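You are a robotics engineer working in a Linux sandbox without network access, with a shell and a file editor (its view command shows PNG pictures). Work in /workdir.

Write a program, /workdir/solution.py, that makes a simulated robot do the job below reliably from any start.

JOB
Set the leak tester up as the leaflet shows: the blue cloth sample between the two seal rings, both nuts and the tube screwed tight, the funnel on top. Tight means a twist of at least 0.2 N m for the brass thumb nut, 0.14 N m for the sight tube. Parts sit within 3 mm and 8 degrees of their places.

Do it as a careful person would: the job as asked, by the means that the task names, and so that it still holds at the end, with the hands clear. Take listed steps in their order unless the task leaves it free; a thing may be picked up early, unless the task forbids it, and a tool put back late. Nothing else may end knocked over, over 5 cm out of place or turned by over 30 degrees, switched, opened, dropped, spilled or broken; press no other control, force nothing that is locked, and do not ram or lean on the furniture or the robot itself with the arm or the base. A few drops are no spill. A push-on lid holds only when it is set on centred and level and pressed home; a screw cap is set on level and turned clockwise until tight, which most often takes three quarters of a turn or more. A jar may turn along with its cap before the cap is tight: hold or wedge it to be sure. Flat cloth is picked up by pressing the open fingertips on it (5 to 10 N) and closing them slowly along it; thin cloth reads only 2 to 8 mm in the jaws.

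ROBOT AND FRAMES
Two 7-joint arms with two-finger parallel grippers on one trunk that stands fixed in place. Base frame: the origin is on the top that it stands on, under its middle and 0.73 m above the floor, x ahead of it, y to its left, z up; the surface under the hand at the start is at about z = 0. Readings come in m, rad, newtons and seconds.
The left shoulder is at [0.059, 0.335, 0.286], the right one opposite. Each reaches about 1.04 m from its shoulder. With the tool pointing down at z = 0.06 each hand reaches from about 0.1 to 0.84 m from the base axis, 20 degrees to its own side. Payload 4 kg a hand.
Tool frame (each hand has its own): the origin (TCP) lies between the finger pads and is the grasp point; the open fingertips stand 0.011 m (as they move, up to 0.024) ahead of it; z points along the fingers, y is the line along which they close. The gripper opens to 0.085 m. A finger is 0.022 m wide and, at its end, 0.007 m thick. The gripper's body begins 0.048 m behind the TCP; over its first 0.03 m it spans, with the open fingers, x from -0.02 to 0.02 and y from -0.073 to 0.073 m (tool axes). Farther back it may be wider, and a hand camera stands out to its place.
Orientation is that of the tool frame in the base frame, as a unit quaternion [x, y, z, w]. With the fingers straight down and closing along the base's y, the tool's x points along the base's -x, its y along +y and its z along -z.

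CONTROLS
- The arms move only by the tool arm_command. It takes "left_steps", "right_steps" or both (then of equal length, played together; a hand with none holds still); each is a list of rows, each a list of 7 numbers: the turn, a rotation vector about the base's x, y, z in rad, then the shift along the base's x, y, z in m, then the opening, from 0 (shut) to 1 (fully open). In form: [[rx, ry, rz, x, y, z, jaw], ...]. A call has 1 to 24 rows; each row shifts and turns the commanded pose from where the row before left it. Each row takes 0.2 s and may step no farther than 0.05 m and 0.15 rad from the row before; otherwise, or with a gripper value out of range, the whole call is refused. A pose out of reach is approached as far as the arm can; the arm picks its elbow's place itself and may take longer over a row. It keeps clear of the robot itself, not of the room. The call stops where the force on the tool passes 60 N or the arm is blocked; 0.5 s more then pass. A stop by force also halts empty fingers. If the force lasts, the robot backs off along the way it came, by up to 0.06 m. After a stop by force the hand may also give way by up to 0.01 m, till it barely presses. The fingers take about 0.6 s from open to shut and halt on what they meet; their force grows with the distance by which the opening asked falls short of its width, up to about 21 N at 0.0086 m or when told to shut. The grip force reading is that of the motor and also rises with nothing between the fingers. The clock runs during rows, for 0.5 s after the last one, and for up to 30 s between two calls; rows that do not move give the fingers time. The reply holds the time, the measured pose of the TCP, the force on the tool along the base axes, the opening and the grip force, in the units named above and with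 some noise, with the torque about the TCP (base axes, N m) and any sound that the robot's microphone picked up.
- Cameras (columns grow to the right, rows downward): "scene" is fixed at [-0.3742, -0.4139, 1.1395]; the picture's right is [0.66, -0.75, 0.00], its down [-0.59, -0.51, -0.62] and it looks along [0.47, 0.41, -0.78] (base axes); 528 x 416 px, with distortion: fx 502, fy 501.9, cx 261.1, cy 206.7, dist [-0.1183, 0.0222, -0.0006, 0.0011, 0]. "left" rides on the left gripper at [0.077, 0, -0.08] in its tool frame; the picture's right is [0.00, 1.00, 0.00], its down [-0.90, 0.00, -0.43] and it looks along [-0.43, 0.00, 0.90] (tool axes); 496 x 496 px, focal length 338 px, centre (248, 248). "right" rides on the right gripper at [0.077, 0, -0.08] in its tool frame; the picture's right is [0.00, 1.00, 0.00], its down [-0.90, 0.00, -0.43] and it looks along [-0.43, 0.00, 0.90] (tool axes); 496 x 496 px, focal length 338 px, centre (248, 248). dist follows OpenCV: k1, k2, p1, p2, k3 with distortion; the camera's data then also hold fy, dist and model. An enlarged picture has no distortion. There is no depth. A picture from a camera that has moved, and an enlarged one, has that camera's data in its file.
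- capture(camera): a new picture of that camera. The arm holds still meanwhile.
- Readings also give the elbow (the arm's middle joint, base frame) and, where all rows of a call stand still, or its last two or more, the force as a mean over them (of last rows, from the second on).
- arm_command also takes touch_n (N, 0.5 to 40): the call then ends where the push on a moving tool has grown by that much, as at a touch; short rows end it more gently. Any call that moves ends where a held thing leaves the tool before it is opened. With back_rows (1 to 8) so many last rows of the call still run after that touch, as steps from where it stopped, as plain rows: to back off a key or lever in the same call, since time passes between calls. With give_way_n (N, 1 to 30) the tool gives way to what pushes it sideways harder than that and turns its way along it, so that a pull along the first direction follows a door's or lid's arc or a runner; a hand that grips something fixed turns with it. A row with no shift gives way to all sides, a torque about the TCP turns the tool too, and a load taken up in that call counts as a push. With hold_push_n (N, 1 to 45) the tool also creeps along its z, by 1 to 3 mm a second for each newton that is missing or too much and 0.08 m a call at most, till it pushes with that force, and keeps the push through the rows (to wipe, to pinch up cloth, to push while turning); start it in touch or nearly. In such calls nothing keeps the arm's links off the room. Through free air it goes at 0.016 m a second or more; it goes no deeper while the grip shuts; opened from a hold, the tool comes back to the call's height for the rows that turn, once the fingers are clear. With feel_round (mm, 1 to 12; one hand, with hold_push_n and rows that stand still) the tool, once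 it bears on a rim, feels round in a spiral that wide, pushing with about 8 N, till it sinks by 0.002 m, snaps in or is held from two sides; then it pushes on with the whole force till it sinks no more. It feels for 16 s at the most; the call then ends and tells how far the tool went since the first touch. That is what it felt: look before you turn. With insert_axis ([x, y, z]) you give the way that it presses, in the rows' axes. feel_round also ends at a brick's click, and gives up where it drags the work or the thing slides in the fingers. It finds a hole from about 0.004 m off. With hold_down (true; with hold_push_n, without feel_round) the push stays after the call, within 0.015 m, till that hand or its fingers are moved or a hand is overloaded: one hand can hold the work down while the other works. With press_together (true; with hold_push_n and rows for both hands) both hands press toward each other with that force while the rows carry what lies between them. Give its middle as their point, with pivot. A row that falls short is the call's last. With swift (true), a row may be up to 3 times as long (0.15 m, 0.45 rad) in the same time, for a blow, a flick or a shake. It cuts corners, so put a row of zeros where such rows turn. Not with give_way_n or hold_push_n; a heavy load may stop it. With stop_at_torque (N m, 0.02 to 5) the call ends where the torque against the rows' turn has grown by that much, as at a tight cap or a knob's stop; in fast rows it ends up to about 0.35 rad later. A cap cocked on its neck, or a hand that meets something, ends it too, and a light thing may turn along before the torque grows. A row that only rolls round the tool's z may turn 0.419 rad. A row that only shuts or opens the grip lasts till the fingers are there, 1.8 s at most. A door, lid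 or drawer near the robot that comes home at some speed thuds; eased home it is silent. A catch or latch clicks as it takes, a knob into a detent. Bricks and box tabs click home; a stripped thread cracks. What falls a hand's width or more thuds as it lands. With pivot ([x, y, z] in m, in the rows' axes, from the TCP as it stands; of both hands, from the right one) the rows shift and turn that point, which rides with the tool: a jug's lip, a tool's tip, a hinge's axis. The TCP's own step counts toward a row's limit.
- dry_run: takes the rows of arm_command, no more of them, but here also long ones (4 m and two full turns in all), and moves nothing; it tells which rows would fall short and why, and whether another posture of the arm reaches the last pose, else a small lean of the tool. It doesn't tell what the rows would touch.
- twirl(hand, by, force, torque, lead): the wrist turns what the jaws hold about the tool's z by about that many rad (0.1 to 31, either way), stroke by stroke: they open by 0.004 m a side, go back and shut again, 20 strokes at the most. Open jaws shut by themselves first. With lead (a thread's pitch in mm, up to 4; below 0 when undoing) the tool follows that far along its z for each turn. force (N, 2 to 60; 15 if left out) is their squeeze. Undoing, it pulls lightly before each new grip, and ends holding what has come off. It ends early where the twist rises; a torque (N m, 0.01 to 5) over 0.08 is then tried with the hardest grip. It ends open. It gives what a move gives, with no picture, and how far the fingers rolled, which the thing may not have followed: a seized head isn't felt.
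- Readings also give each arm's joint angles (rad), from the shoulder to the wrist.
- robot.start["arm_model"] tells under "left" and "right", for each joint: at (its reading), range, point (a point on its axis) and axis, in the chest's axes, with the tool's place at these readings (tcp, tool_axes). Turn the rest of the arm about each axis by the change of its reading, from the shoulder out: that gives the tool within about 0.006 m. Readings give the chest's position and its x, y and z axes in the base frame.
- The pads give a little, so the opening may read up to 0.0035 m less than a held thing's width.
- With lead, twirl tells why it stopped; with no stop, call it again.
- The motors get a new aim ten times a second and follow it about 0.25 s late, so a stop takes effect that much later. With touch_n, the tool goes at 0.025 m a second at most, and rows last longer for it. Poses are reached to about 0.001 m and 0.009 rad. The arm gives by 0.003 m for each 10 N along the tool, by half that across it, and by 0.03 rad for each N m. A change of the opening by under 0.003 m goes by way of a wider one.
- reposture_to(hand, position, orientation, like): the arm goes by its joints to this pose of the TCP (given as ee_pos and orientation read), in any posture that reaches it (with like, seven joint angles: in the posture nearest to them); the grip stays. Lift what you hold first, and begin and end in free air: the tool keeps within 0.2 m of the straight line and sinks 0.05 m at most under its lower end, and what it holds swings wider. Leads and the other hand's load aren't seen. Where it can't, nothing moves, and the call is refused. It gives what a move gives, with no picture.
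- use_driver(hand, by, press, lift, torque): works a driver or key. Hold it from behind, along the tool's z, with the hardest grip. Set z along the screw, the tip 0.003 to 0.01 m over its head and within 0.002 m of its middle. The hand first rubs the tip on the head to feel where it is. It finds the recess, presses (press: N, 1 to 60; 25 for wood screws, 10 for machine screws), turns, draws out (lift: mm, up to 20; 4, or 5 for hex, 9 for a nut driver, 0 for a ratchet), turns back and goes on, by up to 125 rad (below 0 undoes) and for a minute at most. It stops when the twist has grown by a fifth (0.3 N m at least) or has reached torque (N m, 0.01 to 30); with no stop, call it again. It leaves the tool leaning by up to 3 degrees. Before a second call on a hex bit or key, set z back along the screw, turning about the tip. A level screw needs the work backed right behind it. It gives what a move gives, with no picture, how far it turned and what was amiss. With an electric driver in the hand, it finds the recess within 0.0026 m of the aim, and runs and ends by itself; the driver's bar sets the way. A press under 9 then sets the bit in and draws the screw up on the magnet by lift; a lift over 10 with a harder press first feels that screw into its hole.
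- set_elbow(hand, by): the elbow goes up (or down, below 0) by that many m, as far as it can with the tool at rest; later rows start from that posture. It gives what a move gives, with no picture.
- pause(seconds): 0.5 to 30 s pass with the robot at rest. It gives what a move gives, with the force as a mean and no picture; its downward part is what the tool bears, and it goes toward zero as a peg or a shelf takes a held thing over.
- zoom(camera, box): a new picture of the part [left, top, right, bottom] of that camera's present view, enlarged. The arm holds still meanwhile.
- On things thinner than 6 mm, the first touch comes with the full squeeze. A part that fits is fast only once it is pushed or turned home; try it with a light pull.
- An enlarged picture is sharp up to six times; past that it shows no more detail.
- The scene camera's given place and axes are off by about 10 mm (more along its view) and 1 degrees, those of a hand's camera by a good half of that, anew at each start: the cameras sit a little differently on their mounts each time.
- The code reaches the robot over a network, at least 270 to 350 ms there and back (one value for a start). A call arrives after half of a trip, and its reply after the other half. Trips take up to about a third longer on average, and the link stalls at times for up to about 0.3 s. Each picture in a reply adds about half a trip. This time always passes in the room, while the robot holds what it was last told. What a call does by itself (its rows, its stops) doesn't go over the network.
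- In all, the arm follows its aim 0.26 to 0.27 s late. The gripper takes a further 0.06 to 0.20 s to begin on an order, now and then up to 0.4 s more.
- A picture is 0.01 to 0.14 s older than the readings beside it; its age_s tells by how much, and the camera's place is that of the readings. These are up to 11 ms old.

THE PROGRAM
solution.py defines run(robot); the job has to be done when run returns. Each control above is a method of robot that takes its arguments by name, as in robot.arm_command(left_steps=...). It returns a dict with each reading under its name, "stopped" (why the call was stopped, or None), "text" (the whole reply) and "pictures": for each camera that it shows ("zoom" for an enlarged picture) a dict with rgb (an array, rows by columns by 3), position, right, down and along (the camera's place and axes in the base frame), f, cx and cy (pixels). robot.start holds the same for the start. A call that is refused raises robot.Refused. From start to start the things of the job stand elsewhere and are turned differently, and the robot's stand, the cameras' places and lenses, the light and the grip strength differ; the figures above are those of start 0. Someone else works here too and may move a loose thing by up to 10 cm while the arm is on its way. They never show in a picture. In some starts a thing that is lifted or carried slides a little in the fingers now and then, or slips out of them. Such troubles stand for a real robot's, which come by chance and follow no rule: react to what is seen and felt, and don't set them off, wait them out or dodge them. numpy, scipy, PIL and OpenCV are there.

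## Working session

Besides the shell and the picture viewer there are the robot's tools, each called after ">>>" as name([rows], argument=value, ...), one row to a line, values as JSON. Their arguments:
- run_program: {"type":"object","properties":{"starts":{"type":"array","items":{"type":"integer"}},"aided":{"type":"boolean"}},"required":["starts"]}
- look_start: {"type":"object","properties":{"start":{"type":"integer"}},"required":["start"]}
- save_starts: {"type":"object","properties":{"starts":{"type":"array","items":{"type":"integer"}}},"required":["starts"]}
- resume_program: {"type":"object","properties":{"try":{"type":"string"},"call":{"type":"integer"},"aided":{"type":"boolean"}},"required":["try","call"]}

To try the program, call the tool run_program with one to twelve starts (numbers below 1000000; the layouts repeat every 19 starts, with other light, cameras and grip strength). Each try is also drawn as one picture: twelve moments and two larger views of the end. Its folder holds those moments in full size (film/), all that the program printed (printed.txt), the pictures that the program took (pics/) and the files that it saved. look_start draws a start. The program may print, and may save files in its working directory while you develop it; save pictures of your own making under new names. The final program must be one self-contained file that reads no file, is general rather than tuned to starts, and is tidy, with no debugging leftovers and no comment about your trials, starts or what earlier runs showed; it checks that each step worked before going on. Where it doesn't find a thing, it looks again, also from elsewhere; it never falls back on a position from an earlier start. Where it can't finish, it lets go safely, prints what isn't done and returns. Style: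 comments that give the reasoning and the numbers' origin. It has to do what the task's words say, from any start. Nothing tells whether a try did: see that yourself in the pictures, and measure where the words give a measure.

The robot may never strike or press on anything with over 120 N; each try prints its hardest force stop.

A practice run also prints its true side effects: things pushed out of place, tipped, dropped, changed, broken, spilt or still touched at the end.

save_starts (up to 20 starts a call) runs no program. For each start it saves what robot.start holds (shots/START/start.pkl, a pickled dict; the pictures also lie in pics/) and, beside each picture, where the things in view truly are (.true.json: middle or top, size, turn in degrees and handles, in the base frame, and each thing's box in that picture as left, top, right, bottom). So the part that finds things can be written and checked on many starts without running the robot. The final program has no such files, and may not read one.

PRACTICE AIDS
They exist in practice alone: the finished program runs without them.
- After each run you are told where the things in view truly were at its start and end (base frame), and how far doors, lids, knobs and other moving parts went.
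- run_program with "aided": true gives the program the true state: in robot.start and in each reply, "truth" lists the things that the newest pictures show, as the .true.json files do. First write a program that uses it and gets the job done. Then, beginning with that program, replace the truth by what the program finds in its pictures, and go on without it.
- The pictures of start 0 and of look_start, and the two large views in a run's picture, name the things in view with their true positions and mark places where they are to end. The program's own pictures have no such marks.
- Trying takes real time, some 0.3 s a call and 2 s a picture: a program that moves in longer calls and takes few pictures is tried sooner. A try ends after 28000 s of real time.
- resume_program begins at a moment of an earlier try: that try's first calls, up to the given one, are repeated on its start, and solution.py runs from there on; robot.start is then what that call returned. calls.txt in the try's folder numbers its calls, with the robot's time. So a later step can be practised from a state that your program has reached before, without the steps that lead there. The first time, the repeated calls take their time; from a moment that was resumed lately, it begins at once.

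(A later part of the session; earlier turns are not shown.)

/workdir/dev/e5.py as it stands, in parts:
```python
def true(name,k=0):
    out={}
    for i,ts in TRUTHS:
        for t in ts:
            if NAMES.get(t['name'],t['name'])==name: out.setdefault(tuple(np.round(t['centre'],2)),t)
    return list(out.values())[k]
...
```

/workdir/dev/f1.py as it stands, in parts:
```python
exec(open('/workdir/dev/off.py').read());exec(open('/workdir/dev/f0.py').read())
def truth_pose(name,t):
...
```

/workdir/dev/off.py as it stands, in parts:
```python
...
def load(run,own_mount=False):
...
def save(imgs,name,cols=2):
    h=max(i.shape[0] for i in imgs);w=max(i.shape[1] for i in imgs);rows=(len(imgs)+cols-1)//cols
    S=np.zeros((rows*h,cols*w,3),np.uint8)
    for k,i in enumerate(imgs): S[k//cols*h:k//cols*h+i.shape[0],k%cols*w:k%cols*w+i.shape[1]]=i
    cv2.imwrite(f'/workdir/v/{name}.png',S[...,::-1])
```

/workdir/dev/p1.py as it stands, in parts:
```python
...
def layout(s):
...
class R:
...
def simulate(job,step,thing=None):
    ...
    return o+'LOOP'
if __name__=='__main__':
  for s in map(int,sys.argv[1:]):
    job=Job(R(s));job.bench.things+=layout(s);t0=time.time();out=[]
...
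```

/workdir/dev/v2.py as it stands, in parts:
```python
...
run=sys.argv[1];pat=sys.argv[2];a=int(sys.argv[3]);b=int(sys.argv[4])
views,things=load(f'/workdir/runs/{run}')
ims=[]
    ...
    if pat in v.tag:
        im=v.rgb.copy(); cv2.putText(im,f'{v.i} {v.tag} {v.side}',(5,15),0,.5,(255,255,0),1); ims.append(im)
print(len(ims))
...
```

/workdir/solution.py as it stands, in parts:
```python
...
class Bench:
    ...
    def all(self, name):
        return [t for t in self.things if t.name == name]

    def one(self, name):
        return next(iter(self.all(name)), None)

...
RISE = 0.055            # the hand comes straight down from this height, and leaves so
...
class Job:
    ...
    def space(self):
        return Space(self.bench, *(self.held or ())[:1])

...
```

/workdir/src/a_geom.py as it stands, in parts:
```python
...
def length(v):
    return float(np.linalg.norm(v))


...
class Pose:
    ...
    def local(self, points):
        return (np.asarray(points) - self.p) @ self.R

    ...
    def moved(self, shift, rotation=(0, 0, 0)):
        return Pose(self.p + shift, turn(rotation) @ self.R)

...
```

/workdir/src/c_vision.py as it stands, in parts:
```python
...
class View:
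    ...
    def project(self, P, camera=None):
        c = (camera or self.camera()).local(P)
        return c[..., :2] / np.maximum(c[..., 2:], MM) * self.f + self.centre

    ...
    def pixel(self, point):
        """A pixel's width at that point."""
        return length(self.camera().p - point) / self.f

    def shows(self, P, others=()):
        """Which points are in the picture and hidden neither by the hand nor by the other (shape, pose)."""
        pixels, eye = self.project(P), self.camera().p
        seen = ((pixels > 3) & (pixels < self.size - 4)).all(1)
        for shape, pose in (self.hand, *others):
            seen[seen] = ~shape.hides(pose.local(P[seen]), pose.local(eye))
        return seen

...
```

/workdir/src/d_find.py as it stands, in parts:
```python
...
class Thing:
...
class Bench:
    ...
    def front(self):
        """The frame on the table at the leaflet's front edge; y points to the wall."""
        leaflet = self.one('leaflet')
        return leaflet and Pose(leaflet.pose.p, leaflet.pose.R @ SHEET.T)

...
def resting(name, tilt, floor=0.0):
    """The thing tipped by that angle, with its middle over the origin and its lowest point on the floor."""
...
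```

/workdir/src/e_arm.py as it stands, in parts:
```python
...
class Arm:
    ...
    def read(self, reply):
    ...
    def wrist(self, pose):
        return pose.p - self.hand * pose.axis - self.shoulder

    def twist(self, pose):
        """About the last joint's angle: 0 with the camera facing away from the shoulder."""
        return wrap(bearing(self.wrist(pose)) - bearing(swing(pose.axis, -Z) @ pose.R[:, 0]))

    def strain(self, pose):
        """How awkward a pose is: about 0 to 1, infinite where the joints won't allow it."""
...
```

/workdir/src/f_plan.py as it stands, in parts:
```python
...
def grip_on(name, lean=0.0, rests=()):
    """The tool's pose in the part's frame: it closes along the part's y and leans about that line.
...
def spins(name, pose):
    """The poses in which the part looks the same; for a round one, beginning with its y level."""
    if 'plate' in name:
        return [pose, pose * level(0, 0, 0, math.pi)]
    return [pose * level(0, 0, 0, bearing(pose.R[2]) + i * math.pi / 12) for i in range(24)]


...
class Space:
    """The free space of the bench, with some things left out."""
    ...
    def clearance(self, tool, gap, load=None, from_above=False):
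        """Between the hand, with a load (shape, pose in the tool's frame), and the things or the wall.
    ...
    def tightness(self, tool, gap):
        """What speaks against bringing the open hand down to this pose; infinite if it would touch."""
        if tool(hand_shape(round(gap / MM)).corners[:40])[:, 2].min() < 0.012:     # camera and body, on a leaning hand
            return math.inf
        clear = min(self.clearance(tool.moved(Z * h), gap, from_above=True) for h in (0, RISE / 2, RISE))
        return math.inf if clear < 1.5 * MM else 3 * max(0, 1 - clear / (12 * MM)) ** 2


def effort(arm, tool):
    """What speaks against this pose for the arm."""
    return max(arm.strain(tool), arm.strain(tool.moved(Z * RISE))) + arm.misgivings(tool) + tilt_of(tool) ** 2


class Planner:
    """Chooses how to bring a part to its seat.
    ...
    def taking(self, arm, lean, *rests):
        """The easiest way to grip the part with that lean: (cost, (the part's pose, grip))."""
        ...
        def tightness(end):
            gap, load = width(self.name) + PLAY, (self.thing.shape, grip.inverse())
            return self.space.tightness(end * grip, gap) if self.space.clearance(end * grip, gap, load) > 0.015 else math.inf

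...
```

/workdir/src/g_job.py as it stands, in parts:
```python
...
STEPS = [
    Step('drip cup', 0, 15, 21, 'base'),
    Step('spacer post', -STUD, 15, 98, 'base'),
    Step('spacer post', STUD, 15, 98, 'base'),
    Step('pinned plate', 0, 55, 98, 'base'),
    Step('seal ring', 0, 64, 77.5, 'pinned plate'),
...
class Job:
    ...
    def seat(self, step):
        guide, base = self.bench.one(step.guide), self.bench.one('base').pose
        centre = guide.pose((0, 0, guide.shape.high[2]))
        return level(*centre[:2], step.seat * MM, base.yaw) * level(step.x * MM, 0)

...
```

View /workdir/start0/pics/000_left.png

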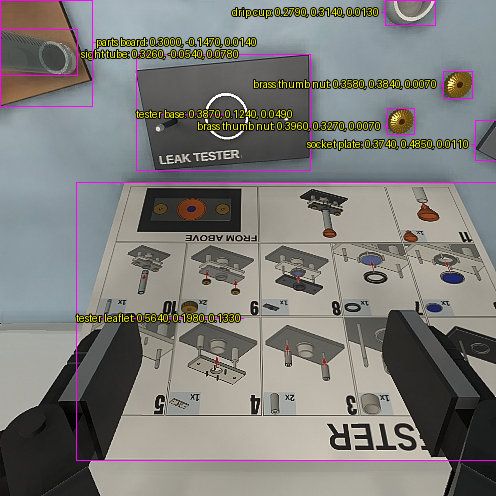

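```bash
cd /workdir && export OMP_NUM_THREADS=1; (python3 dev/p1.py 0 1 2 3 4 5 6 7 8 9 > /tmp/pa.txt 2>&1 & python3 dev/p1.py 10 11 12 13 14 15 16 17 18 > /tmp/pb.txt 2>&1; wait); cat /tmp/pa.txt /tmp/pb.txt; cat tab.py | head -30; python3 tab.py | head -60
```

```text
0 r0.0 r0.0 r0.0 l3.3/0.6>r0.6 r0.3 l0.6 l0.3 l0.2 l0.0 l0.0 l0.0 l0.0 3s
1 r0.1 r0.1 r0.5 r0.4 l1.2 l0.7 l2.0 l0.4 l0.0 r0.3 r0.0 l0.5 2s
2 l0.4 l0.3 r3.2/0.2>r0.1 r2.6/-0.2>r0.1 l0.8 l0.3 NONE l0.3 l0.1 l0.1 l0.0 l0.0 14s
3 r0.0 r0.1 r0.1 l3.2/0.4>r0.6 l0.6 l0.3 l2.3 l0.1 l0.1 l0.1 l0.0 l0.0 3s
4 r0.0 r0.2 l0.4 l3.2/0.6>r0.6 r0.4 r0.4 r0.3 l0.5 l0.0 l0.1 l0.0 r3.6/-0.6>l0.3 6s
5 r0.0 r0.1 r0.3 l1.2 l0.3 l0.3 l0.3 l0.1 r0.3 l0.4 r4.0/-1.0>r0.0 l0.3 4s
6 r2.6/-0.2>r0.1 r0.1 r0.2 l3.3/0.4>r0.9 r0.3 l2.6/0.0>r0.6 l2.7/0.0>r0.6 l3.4/0.4>r0.6 r0.0 l0.3 r4.6/-1.0>r0.0 l0.3 12s
7 l0.0 l0.1 l2.3/0.0>r0.4 l0.4 l0.3 l0.3 l0.3 l0.2 l0.0 l0.1 NONE l0.0 5s
8 r0.0 r0.1 l3.7/0.8>r0.3 r0.3 l0.7 l0.2 l0.3 l0.3 l0.1 l0.3 l0.0 l0.0 13s
9 ? r0.1 r0.1 r2.6/-0.2>r0.3 r0.3 r0.5 l0.7 l0.3 l0.0 l0.3 NONE l0.0 3s
10 r0.0 r0.1 l0.4 l3.0/0.4>r0.4 r0.3 r0.5 l0.6 l0.3 l0.1 l0.1 r4.9/-1.0>r0.0 l0.3 4s
11 l3.0/0.4>r0.3 r1.4 r2.6/0.4>r0.1 r1.3 l0.7 l0.6 l0.4 l0.2 r0.3 r0.4 r0.0 l0.3 17s
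12 r0.0 r0.0 r0.1 l2.9/0.4>r0.7 r0.5 r0.6 l2.4/0.0>r0.6 l2.8/0.0>r0.7 r0.0 l2.3/0.0>r0.3 r0.0 r0.0 10s
13 r0.1 r0.1 r0.3 NONE r0.4 l0.6 l0.3 l0.2 l0.0 l3.2/0.4>l0.0 l0.0 r4.4/-0.8>r0.0 14s
14 r0.0 l0.3 l3.4/0.4>r0.4 r0.4 r0.7 r0.4 r1.6 l0.7 l0.0 l0.0 l0.0 r0.3 11s
15 l0.2 l0.1 l3.1/0.6>r0.4 l3.0/0.2>l0.1 l0.4 l0.3 l0.3 l0.3 l0.0 l0.3 l0.0 r4.2/-0.6>r0.0 10s
16 l0.1 l0.1 r0.4 r2.9/-0.4>r0.3 r0.4 r0.3 r0.3 l0.6 l0.0 r0.4 r0.0 r0.0 3s
17 l0.0 l0.1 r0.4 l0.6 l0.4 l0.5 l0.7 l0.1 l0.0 l0.0 l0.2 r0.4 2s
18 r0.0 l0.4 l0.4 r1.1 l0.8 l0.3 l0.9 l0.2 l0.1 l0.1 l0.0 l0.0 2s
import json,pickle,glob
for s in range(19):
    things={}
    for c in ['scene','left','right']:
        for t in json.load(open(f'shots/{s}/pics/000_{c}.true.json'))['things']:
            things[(t['name'],tuple(t['centre']))]=t
    st=pickle.load(open(f'shots/{s}/start.pkl','rb'))
    print('==',s,st['left_ee_pos'],st['right_ee_pos'],st['chest position'], st['arm_model']['left']['point'][0], st['arm_model']['right']['point'][0])
    for k in sorted(things):
        t=things[k]
        if t['name'] in('seal ring','sample hoop'): continue
        ex={a:b for a,b in t.items() if a not in('name','centre','size','yaw','tilt','foot_top_z','box')}
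        print('  ',t['name'][:12],t['centre'],int(t['yaw']),t['tilt'] or '',(t['size'],t['foot_top_z']) if t['tilt'] or s==2 else '',ex or '')
== 0 [0.4336, 0.153, 0.3485] [0.4341, -0.1518, 0.3233] [0.0001, 0.0, 0.2858] [0.06, 0.33, -0.1283] [0.06, -0.33, -0.1283]
   brass thumb  [0.358, 0.384, 0.007] -118   
   brass thumb  [0.396, 0.327, 0.007] 36   
   drip cup [0.279, 0.314, 0.013] 17   
   funnel [0.346, -0.182, 0.034] -77   
   parts board [0.3, -0.147, 0.014] -77   
   sight tube [0.326, -0.054, 0.078] -104   
   socket plate [0.374, 0.485, 0.011] -25   
   spacer post [0.218, 0.225, 0.02] 91   
   spacer post [0.239, 0.094, 0.02] -11   
   tester base [0.387, 0.124, 0.049] 94   
   tester leafl [0.564, 0.198, 0.133] -91   
== 1 [0.5404, 0.0567, 0.3243] [0.4447, -0.3122, 0.3036] [0.0001, 0.0, 0.2859] [0.06, 0.33, -0.1283] [0.06, -0.33, -0.1283]
   brass thumb  [0.421, 0.15, 0.007] -110   
   brass thumb  [0.435, 0.21, 0.007] -99   
   drip cup [0.373, -0.077, 0.013] 80   
   funnel [0.283, -0.323, 0.034] -110   
   parts board [0.264, -0.268, 0.014] -110   
   pinned plate [0.22, 0.317, 0.011] -39   
   sight tube [0.324, -0.189, 0.078] 138   
   socket plate [0.579, 0.369, 0.011] -173   
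   spacer post [0.363, 0.305, 0.02] 58   
   spacer post [0.445, -0.114, 0.02] 73   
   tester base [0.172, 0.106, 0.049] 153   
   tester leafl [0.611, 0.058, 0.133] -90   
== 2 [0.4708, 0.2716, 0.3681] [0.3542, -0.1267, 0.383] [0.0, -0.0001, 0.2858] [0.06, 0.33, -0.1283] [0.06, -0.33, -0.1283]
   brass thumb  [0.42, 0.242, 0.007] -9  ([0.027, 0.027, 0.014], [0.0, 0.014]) 
   brass thumb  [0.428, 0.384, 0.007] -46  ([0.027, 0.027, 0.014], [0.0, 0.014]) 
   drip cup [0.425, 0.483, 0.013] 86  ([0.041, 0.04, 0.026], [0.0, 0.026]) 
   funnel [0.282, -0.122, 0.034] -60  ([0.056, 0.056, 0.044], [0.012, 0.056]) 
   parts board [0.227, -0.101, 0.014] -60  ([0.21, 0.145, 0.028], [0.0, 0.028]) 
   pinned plate [0.324, 0.361, 0.011] 90  ([0.15, 0.056, 0.022], [0.0, 0.023]) 
   sight tube [0.215, -0.029, 0.078] 139  ([0.03, 0.03, 0.14], [0.008, 0.148]) 
   socket plate [0.553, 0.551, 0.011] -142  ([0.15, 0.056, 0.021], [0.0, 0.021]) 
   spacer post [0.148, 0.306, 0.02] -164  ([0.018, 0.018, 0.04], [0.0, 0.04]) 
   spacer post [0.41, 0.125, 0.02] -141  ([0.018, 0.018, 0.04], [0.0, 0.04]) 
   tester base [0.258, 0.151, 0.049] 46  ([0.19, 0.11, 0.098], [0.0, 0.098]) 
   tester leafl [0.569, 0.18, 0.133] -90  ([0.42, 0.193, 0.265], [0.0, 0.265]) 
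== 3 [0.4252, 0.1751, 0.3369] [0.4163, -0.1958, 0.33] [0.0001, -0.0, 0.2859] [0.06, 0.33, -0.1283] [0.06, -0.33, -0.1283]
   brass thumb  [0.347, 0.303, 0.007] -62   
   brass thumb  [0.376, 0.358, 0.007] 83   
   funnel [0.299, -0.202, 0.034] -60   
   parts board [0.244, -0.182, 0.014] -60   
   pinned plate [0.106, 0.518, 0.011] 36   
   sight tube [0.218, -0.084, 0.078] 169   
   socket plate [0.434, 0.483, 0.011] 176   
   spacer post [0.11, 0.121, 0.02] -135   
   spacer post [0.355, 0.254, 0.02] 114   
   tester base [0.255, 0.097, 0.049] -82   
   tester leafl [0.516, 0.042, 0.133] -87   
== 4 [0.4274, 0.1702, 0.3637] [0.4419, -0.1276, 0.3389] [0.0, -0.0001, 0.2859] [0.06, 0.33, -0.1283] [0.06, -0.33, -0.1283]
   brass thumb  [0.479, 0.257, 0.007] -105   
   brass thumb  [0.483, 0.166, 0.007] -75   
   drip cup [0.399, 0.037, 0.013] 137   
   funnel [0.444, -0.278, 0.019] -127 62 ([0.056, 0.056, 0.044], [-0.022, 0.061]) 
   parts board [0.366, -0.153, 0.014] -92   
   pinned plate [0.158, 0.437, 0.011] 75   
   sight tube [0.405, -0.109, 0.078] -92   
   socket plate [0.384, 0.482, 0.011] 62   
   spacer post [0.173, 0.269, 0.02] 99   
```

```bash
cd /workdir && cat > dev/p2.py <<'E'
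# top-down maps
exec(open('/workdir/dev/p1.py').read().split("if __name__=='__main__':\n  for s")[0])
def themap(job,S=700):
    im=np.full((int(.85*S),int(1.2*S),3),255,np.uint8)
    def px(p): return int((.7-p[1])*S),int((.72-p[0])*S)
    for t in job.bench.things:
        P=t.pose(t.shape.skin)
        for p in P[np.argsort(P[:,2])]: cv2.circle(im,px(p),1,(int(min(255,p[2]*2500)),80,int(max(0,200-p[2]*2500))),-1)
        cv2.putText(im,t.name[:8],px(t.middle),0,.4,(0,0,0),1)
    for a in job.arms: cv2.circle(im,px(a.shoulder),int(.2*S),(0,200,0),1)
    return im,px
if __name__=='__main__':
    ims=[]
    for s in map(int,sys.argv[1:]):
        job=Job(R(s));job.bench.things+=layout(s);im,_=themap(job);cv2.putText(im,str(s),(5,25),0,1,(0,0,0),2);ims.append(im)
    save(ims,'a',2)
E
OMP_NUM_THREADS=1 python3 dev/p2.py 2 7 9 13
```

```text
(no output)
```

View /workdir/v/a.png

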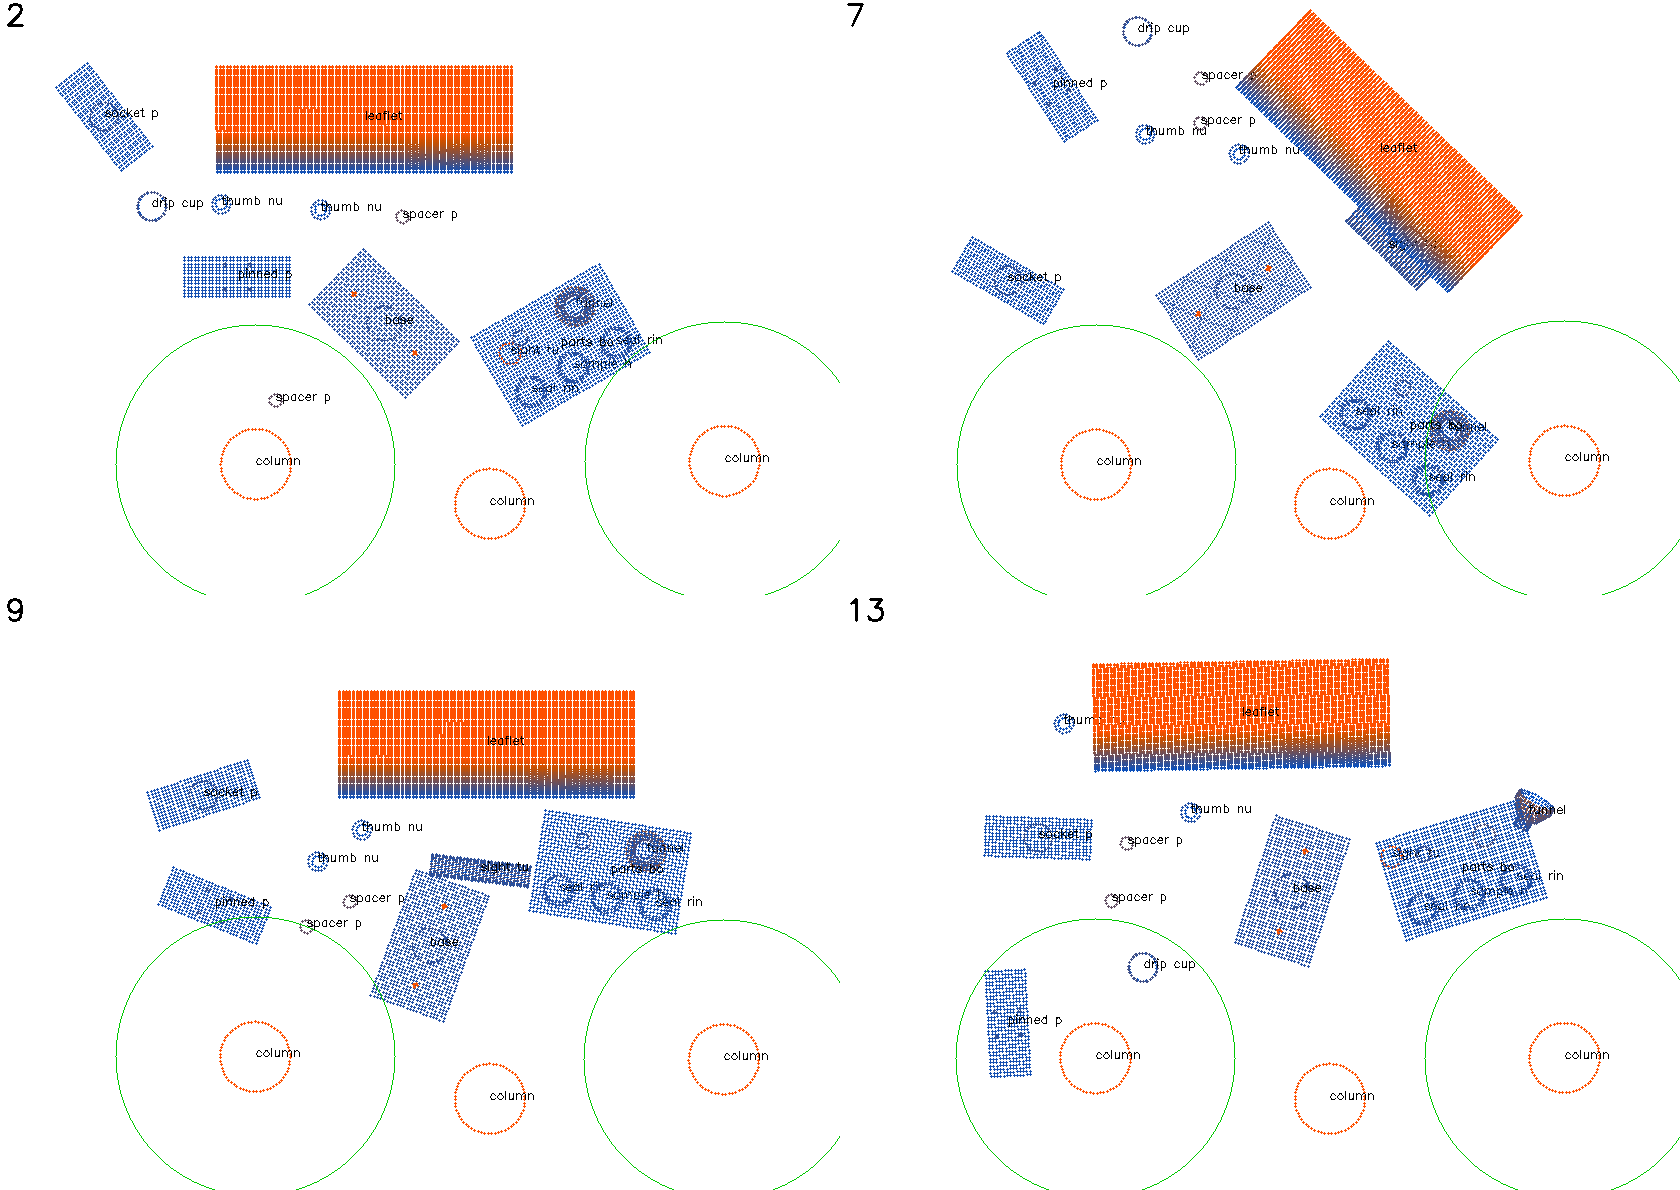

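```bash
cd /workdir && cat > dev/p3.py <<'E'
exec(open('/workdir/dev/p1.py').read().split("if __name__=='__main__':\n  for s")[0])
def setup(s,upto):
    job=Job(R(s));job.bench.things+=layout(s)
    for step in STEPS[:upto]:
        r=simulate(job,step)
        if r in '?' or 'NONE' in r:
            t=Thing(step.name,job.seat(step));t.fitted=True;job.bench.things=[t]+job.bench.things
    return job
job=setup(2,6)
for t in job.bench.all('seal ring'): print(t.pose.p,t.pose.axis,t.fitted)
t=[t for t in job.bench.all('seal ring') if not t.fitted][0]
pl=Planner(job.bench,job.arms,t,job.seat(STEPS[6]))
print([(a.side,pl.seatings[a][0],pl.taking(a,0.0)[0]) for a in job.arms])
for pose in spins(t.name,t.pose):
    g=grip_on(t.name,0.0,(pose,))
    print(g is not None, end=' ')
    if g: print([round(effort(a,pose*g),1) for a in job.arms],round(pl.space.clearance(pose*g,.06,from_above=True)*1e3,1),end=' | ')
print()
job=setup(13,3);t=job.bench.one('pinned plate');pl=Planner(job.bench,job.arms,t,job.seat(STEPS[3]));a=job.arms[0]
print(a.hand,a.upper_arm,a.forearm,a.nearest,a.shoulder)
for lean in np.arange(-6,7)*.2:
  for pose in spins(t.name,t.pose):
    g=grip_on(t.name,lean,(pose,resting(t.name,0)))
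    if not g: print('%.1f nogrip'%lean);continue
    tool=pose*g
    print('%.1f'%lean,'span %.3f twist %.2f'%(length(a.wrist(tool)),a.twist(tool)),'strain %.2f %.2f'%(a.strain(tool),a.strain(tool.moved(Z*RISE))),'tight %.2f'%pl.space.tightness(tool,.072))
for s in(7,9):
    job=setup(s,0);t=job.bench.one('sight tube');sp=Space(job.bench,t)
    print(s,t.pose.p,t.pose.axis,'dist',cKDTree(sp.points).query(t.pose(t.shape.skin))[0].min(), job.bench.front().local(t.pose([(0,0,0),(0,0,.14)])))
E
OMP_NUM_THREADS=1 python3 dev/p3.py; grep -a "pinned" runs/012_start13/printed.txt | head -5 | cut -c1-400
```

```text
[ 0.16 -0.06  0.02] [0. 0. 1.] False
[0.26 0.15 0.06] [0. 0. 1.] True
[('left', np.float64(0.25444774050228214), inf), ('right', np.float64(0.2662260684990384), inf)]
True [np.float64(0.0), np.float64(0.9)] -17.9 | True [np.float64(0.1), np.float64(0.6)] -16.1 | True [np.float64(0.1), np.float64(0.4)] -2.2 | True [np.float64(0.1), np.float64(0.3)] -2.5 | True [np.float64(0.2), np.float64(0.2)] 0.0 | True [np.float64(0.3), np.float64(0.1)] -14.9 | True [np.float64(0.5), np.float64(0.1)] -12.8 | True [np.float64(0.7), np.float64(0.0)] -12.3 | True [np.float64(1.0), np.float64(0.0)] 0.6 | True [inf, np.float64(0.0)] -2.5 | True [inf, np.float64(0.0)] -5.0 | True [inf, np.float64(0.1)] -17.9 | True [inf, np.float64(0.1)] -17.9 | True [inf, np.float64(0.2)] -16.1 | True [np.float64(1.0), np.float64(0.2)] -2.2 | True [np.float64(0.7), np.float64(0.3)] -2.5 | True [np.float64(0.4), np.float64(0.5)] -2.6 | True [np.float64(0.3), np.float64(0.7)] -8.8 | True [np.float64(0.2), np.float64(1.1)] -10.3 | True [np.float64(0.1), inf] -7.9 | True [np.float64(0.1), inf] -0.2 | True [np.float64(0.1), inf] -2.5 | True [np.float64(0.0), inf] -5.0 | True [np.float64(0.0), np.float64(1.2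)] -17.9 | 
0.309500064620359 0.42087534195551246 0.3144473975409941 0.274652727615177 [0.06 0.34 0.29]
-1.2 span 0.405 twist 0.33 strain 0.34 0.34 tight inf
-1.2 span 0.311 twist -0.47 strain 0.47 0.71 tight inf
-1.0 span 0.360 twist 0.36 strain 0.33 0.33 tight inf
-1.0 span 0.263 twist -0.52 strain inf inf tight inf
-0.8 span 0.313 twist 0.40 strain 0.32 0.32 tight inf
-0.8 span 0.216 twist -0.62 strain inf inf tight inf
-0.6 span 0.266 twist 0.48 strain inf inf tight 0.00
-0.6 span 0.174 twist -0.78 strain inf inf tight inf
-0.4 span 0.219 twist 0.59 strain inf inf tight 0.00
-0.4 span 0.141 twist -1.06 strain inf inf tight inf
-0.2 span 0.175 twist 0.79 strain inf inf tight 0.00
-0.2 span 0.128 twist -1.51 strain inf inf tight 2.28
0.0 span 0.142 twist 1.14 strain inf inf tight 0.02
0.0 span 0.142 twist -2.00 strain inf inf tight 0.02
0.2 span 0.128 twist 1.63 strain inf inf tight 2.28
0.2 span 0.175 twist -2.35 strain inf inf tight 0.00
0.4 span 0.141 twist 2.08 strain inf inf tight inf
0.4 span 0.219 twist -2.55 strain inf inf tight 0.00
0.6 span 0.174 twist 2.36 strain inf inf tight inf
0.6 span 0.266 twist -2.66 strain inf inf tight 0.00
0.8 span 0.216 twist 2.52 strain inf inf tight inf
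0.8 span 0.313 twist -2.74 strain inf inf tight 0.00
1.0 span 0.263 twist 2.62 strain inf inf tight inf
1.0 span 0.360 twist -2.78 strain inf inf tight 0.00
1.2 span 0.311 twist 2.67 strain inf inf tight inf
1.2 span 0.405 twist -2.81 strain inf inf tight inf
7 [ 0.32 -0.13  0.01] [0.69 0.72 0.  ] dist 0.001967041770929309 [[ 0.18 -0.01  0.01]
 [ 0.04 -0.01  0.02]]
9 [ 0.32 -0.06  0.01] [0.12 0.99 0.  ] dist 0.0022102365986193468 [[ 0.06 -0.11  0.01]
 [-0.08 -0.09  0.02]]
<run_path>.Trouble: no hand can bring the pinned plate to its place
```

```bash
cd /workdir && cat > dev/v3.py <<'E'
# crops round a point from a run's logged views: RUN x y z halfwidth
exec(open('/workdir/dev/off.py').read())
run=sys.argv[1];p=np.array(list(map(float,sys.argv[2:5])));hw=float(sys.argv[5]);n=int(sys.argv[6]) if len(sys.argv)>6 else 8
views,things=load(f'/workdir/runs/{run}',True)
c=[v for v in views if v.shows(p[None]+np.array([(0,0,0),(.02,0,0),(-.02,0,0),(0,.02,0),(0,-.02,0)])).all()]
ims=[]
for v in sorted(c,key=lambda v:v.pixel(p))[:n]:
    u=v.project(p);h=hw/v.pixel(p);M=np.array([[200/h,0,200-u[0]*200/h],[0,200/h,200-u[1]*200/h]])
    im=cv2.warpAffine(v.rgb,M,(400,400),flags=cv2.INTER_CUBIC);cv2.putText(im,f'{v.i} {v.tag} {v.side}',(5,15),0,.5,(255,255,0),1);ims.append(im)
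save(ims,'a',4)
E
python3 dev/v3.py 012_start7 0.368 -0.08 0.015 0.1 8; python3 - <<'E'
import json
for s in (7,9):
  for c in('scene','left','right'):
    for t in json.load(open(f'/workdir/shots/{s}/pics/000_{c}.true.json'))['things']:
        if 'tube' in t['name'] or 'leaf' in t['name'] or 'base' in t['name']: print(s,c,{k:v for k,v in t.items() if k!='box'})
E
```

```text
7 scene {'name': 'tester base', 'centre': [0.304, 0.138, 0.049], 'size': [0.19, 0.11, 0.098], 'yaw': 123.0, 'tilt': 0, 'foot_top_z': [0.0, 0.098]}
7 scene {'name': 'sight tube', 'centre': [0.366, -0.084, 0.015], 'size': [0.03, 0.03, 0.14], 'yaw': 136.0, 'tilt': 90, 'foot_top_z': [-0.004, 0.033]}
7 scene {'name': 'tester leaflet', 'centre': [0.518, -0.084, 0.133], 'size': [0.42, 0.193, 0.265], 'yaw': -134.0, 'tilt': 0, 'foot_top_z': [0.0, 0.265]}
7 left {'name': 'tester base', 'centre': [0.304, 0.138, 0.049], 'size': [0.19, 0.11, 0.098], 'yaw': 123.0, 'tilt': 0, 'foot_top_z': [0.0, 0.098]}
7 left {'name': 'sight tube', 'centre': [0.366, -0.084, 0.015], 'size': [0.03, 0.03, 0.14], 'yaw': 136.0, 'tilt': 90, 'foot_top_z': [-0.004, 0.033]}
7 left {'name': 'tester leaflet', 'centre': [0.518, -0.084, 0.133], 'size': [0.42, 0.193, 0.265], 'yaw': -134.0, 'tilt': 0, 'foot_top_z': [0.0, 0.265]}
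7 right {'name': 'tester base', 'centre': [0.304, 0.138, 0.049], 'size': [0.19, 0.11, 0.098], 'yaw': 123.0, 'tilt': 0, 'foot_top_z': [0.0, 0.098]}
7 right {'name': 'sight tube', 'centre': [0.366, -0.084, 0.015], 'size': [0.03, 0.03, 0.14], 'yaw': 136.0, 'tilt': 90, 'foot_top_z': [-0.004, 0.033]}
7 right {'name': 'tester leaflet', 'centre': [0.518, -0.084, 0.133], 'size': [0.42, 0.193, 0.265], 'yaw': -134.0, 'tilt': 0, 'foot_top_z': [0.0, 0.265]}
9 scene {'name': 'tester base', 'centre': [0.219, 0.086, 0.049], 'size': [0.19, 0.11, 0.098], 'yaw': 160.0, 'tilt': 0, 'foot_top_z': [0.0, 0.098]}
9 scene {'name': 'sight tube', 'centre': [0.326, 0.014, 0.015], 'size': [0.03, 0.03, 0.14], 'yaw': 173.0, 'tilt': 90, 'foot_top_z': [-0.005, 0.034]}
9 scene {'name': 'tester leaflet', 'centre': [0.526, 0.005, 0.133], 'size': [0.42, 0.193, 0.265], 'yaw': -90.0, 'tilt': 0, 'foot_top_z': [0.0, 0.265]}
9 left {'name': 'tester base', 'centre': [0.219, 0.086, 0.049], 'size': [0.19, 0.11, 0.098], 'yaw': 160.0, 'tilt': 0, 'foot_top_z': [0.0, 0.098]}
9 left {'name': 'sight tube', 'centre': [0.326, 0.014, 0.015], 'size': [0.03, 0.03, 0.14], 'yaw': 173.0, 'tilt': 90, 'foot_top_z': [-0.005, 0.034]}
9 left {'name': 'tester leaflet', 'centre': [0.526, 0.005, 0.133], 'size': [0.42, 0.193, 0.265], 'yaw': -90.0, 'tilt': 0, 'foot_top_z': [0.0, 0.265]}
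9 right {'name': 'tester base', 'centre': [0.219, 0.086, 0.049], 'size': [0.19, 0.11, 0.098], 'yaw': 160.0, 'tilt': 0, 'foot_top_z': [0.0, 0.098]}
9 right {'name': 'sight tube', 'centre': [0.326, 0.014, 0.015], 'size': [0.03, 0.03, 0.14], 'yaw': 173.0, 'tilt': 90, 'foot_top_z': [-0.005, 0.034]}
9 right {'name': 'tester leaflet', 'centre': [0.526, 0.005, 0.133], 'size': [0.42, 0.193, 0.265], 'yaw': -90.0, 'tilt': 0, 'foot_top_z': [0.0, 0.265]}
```

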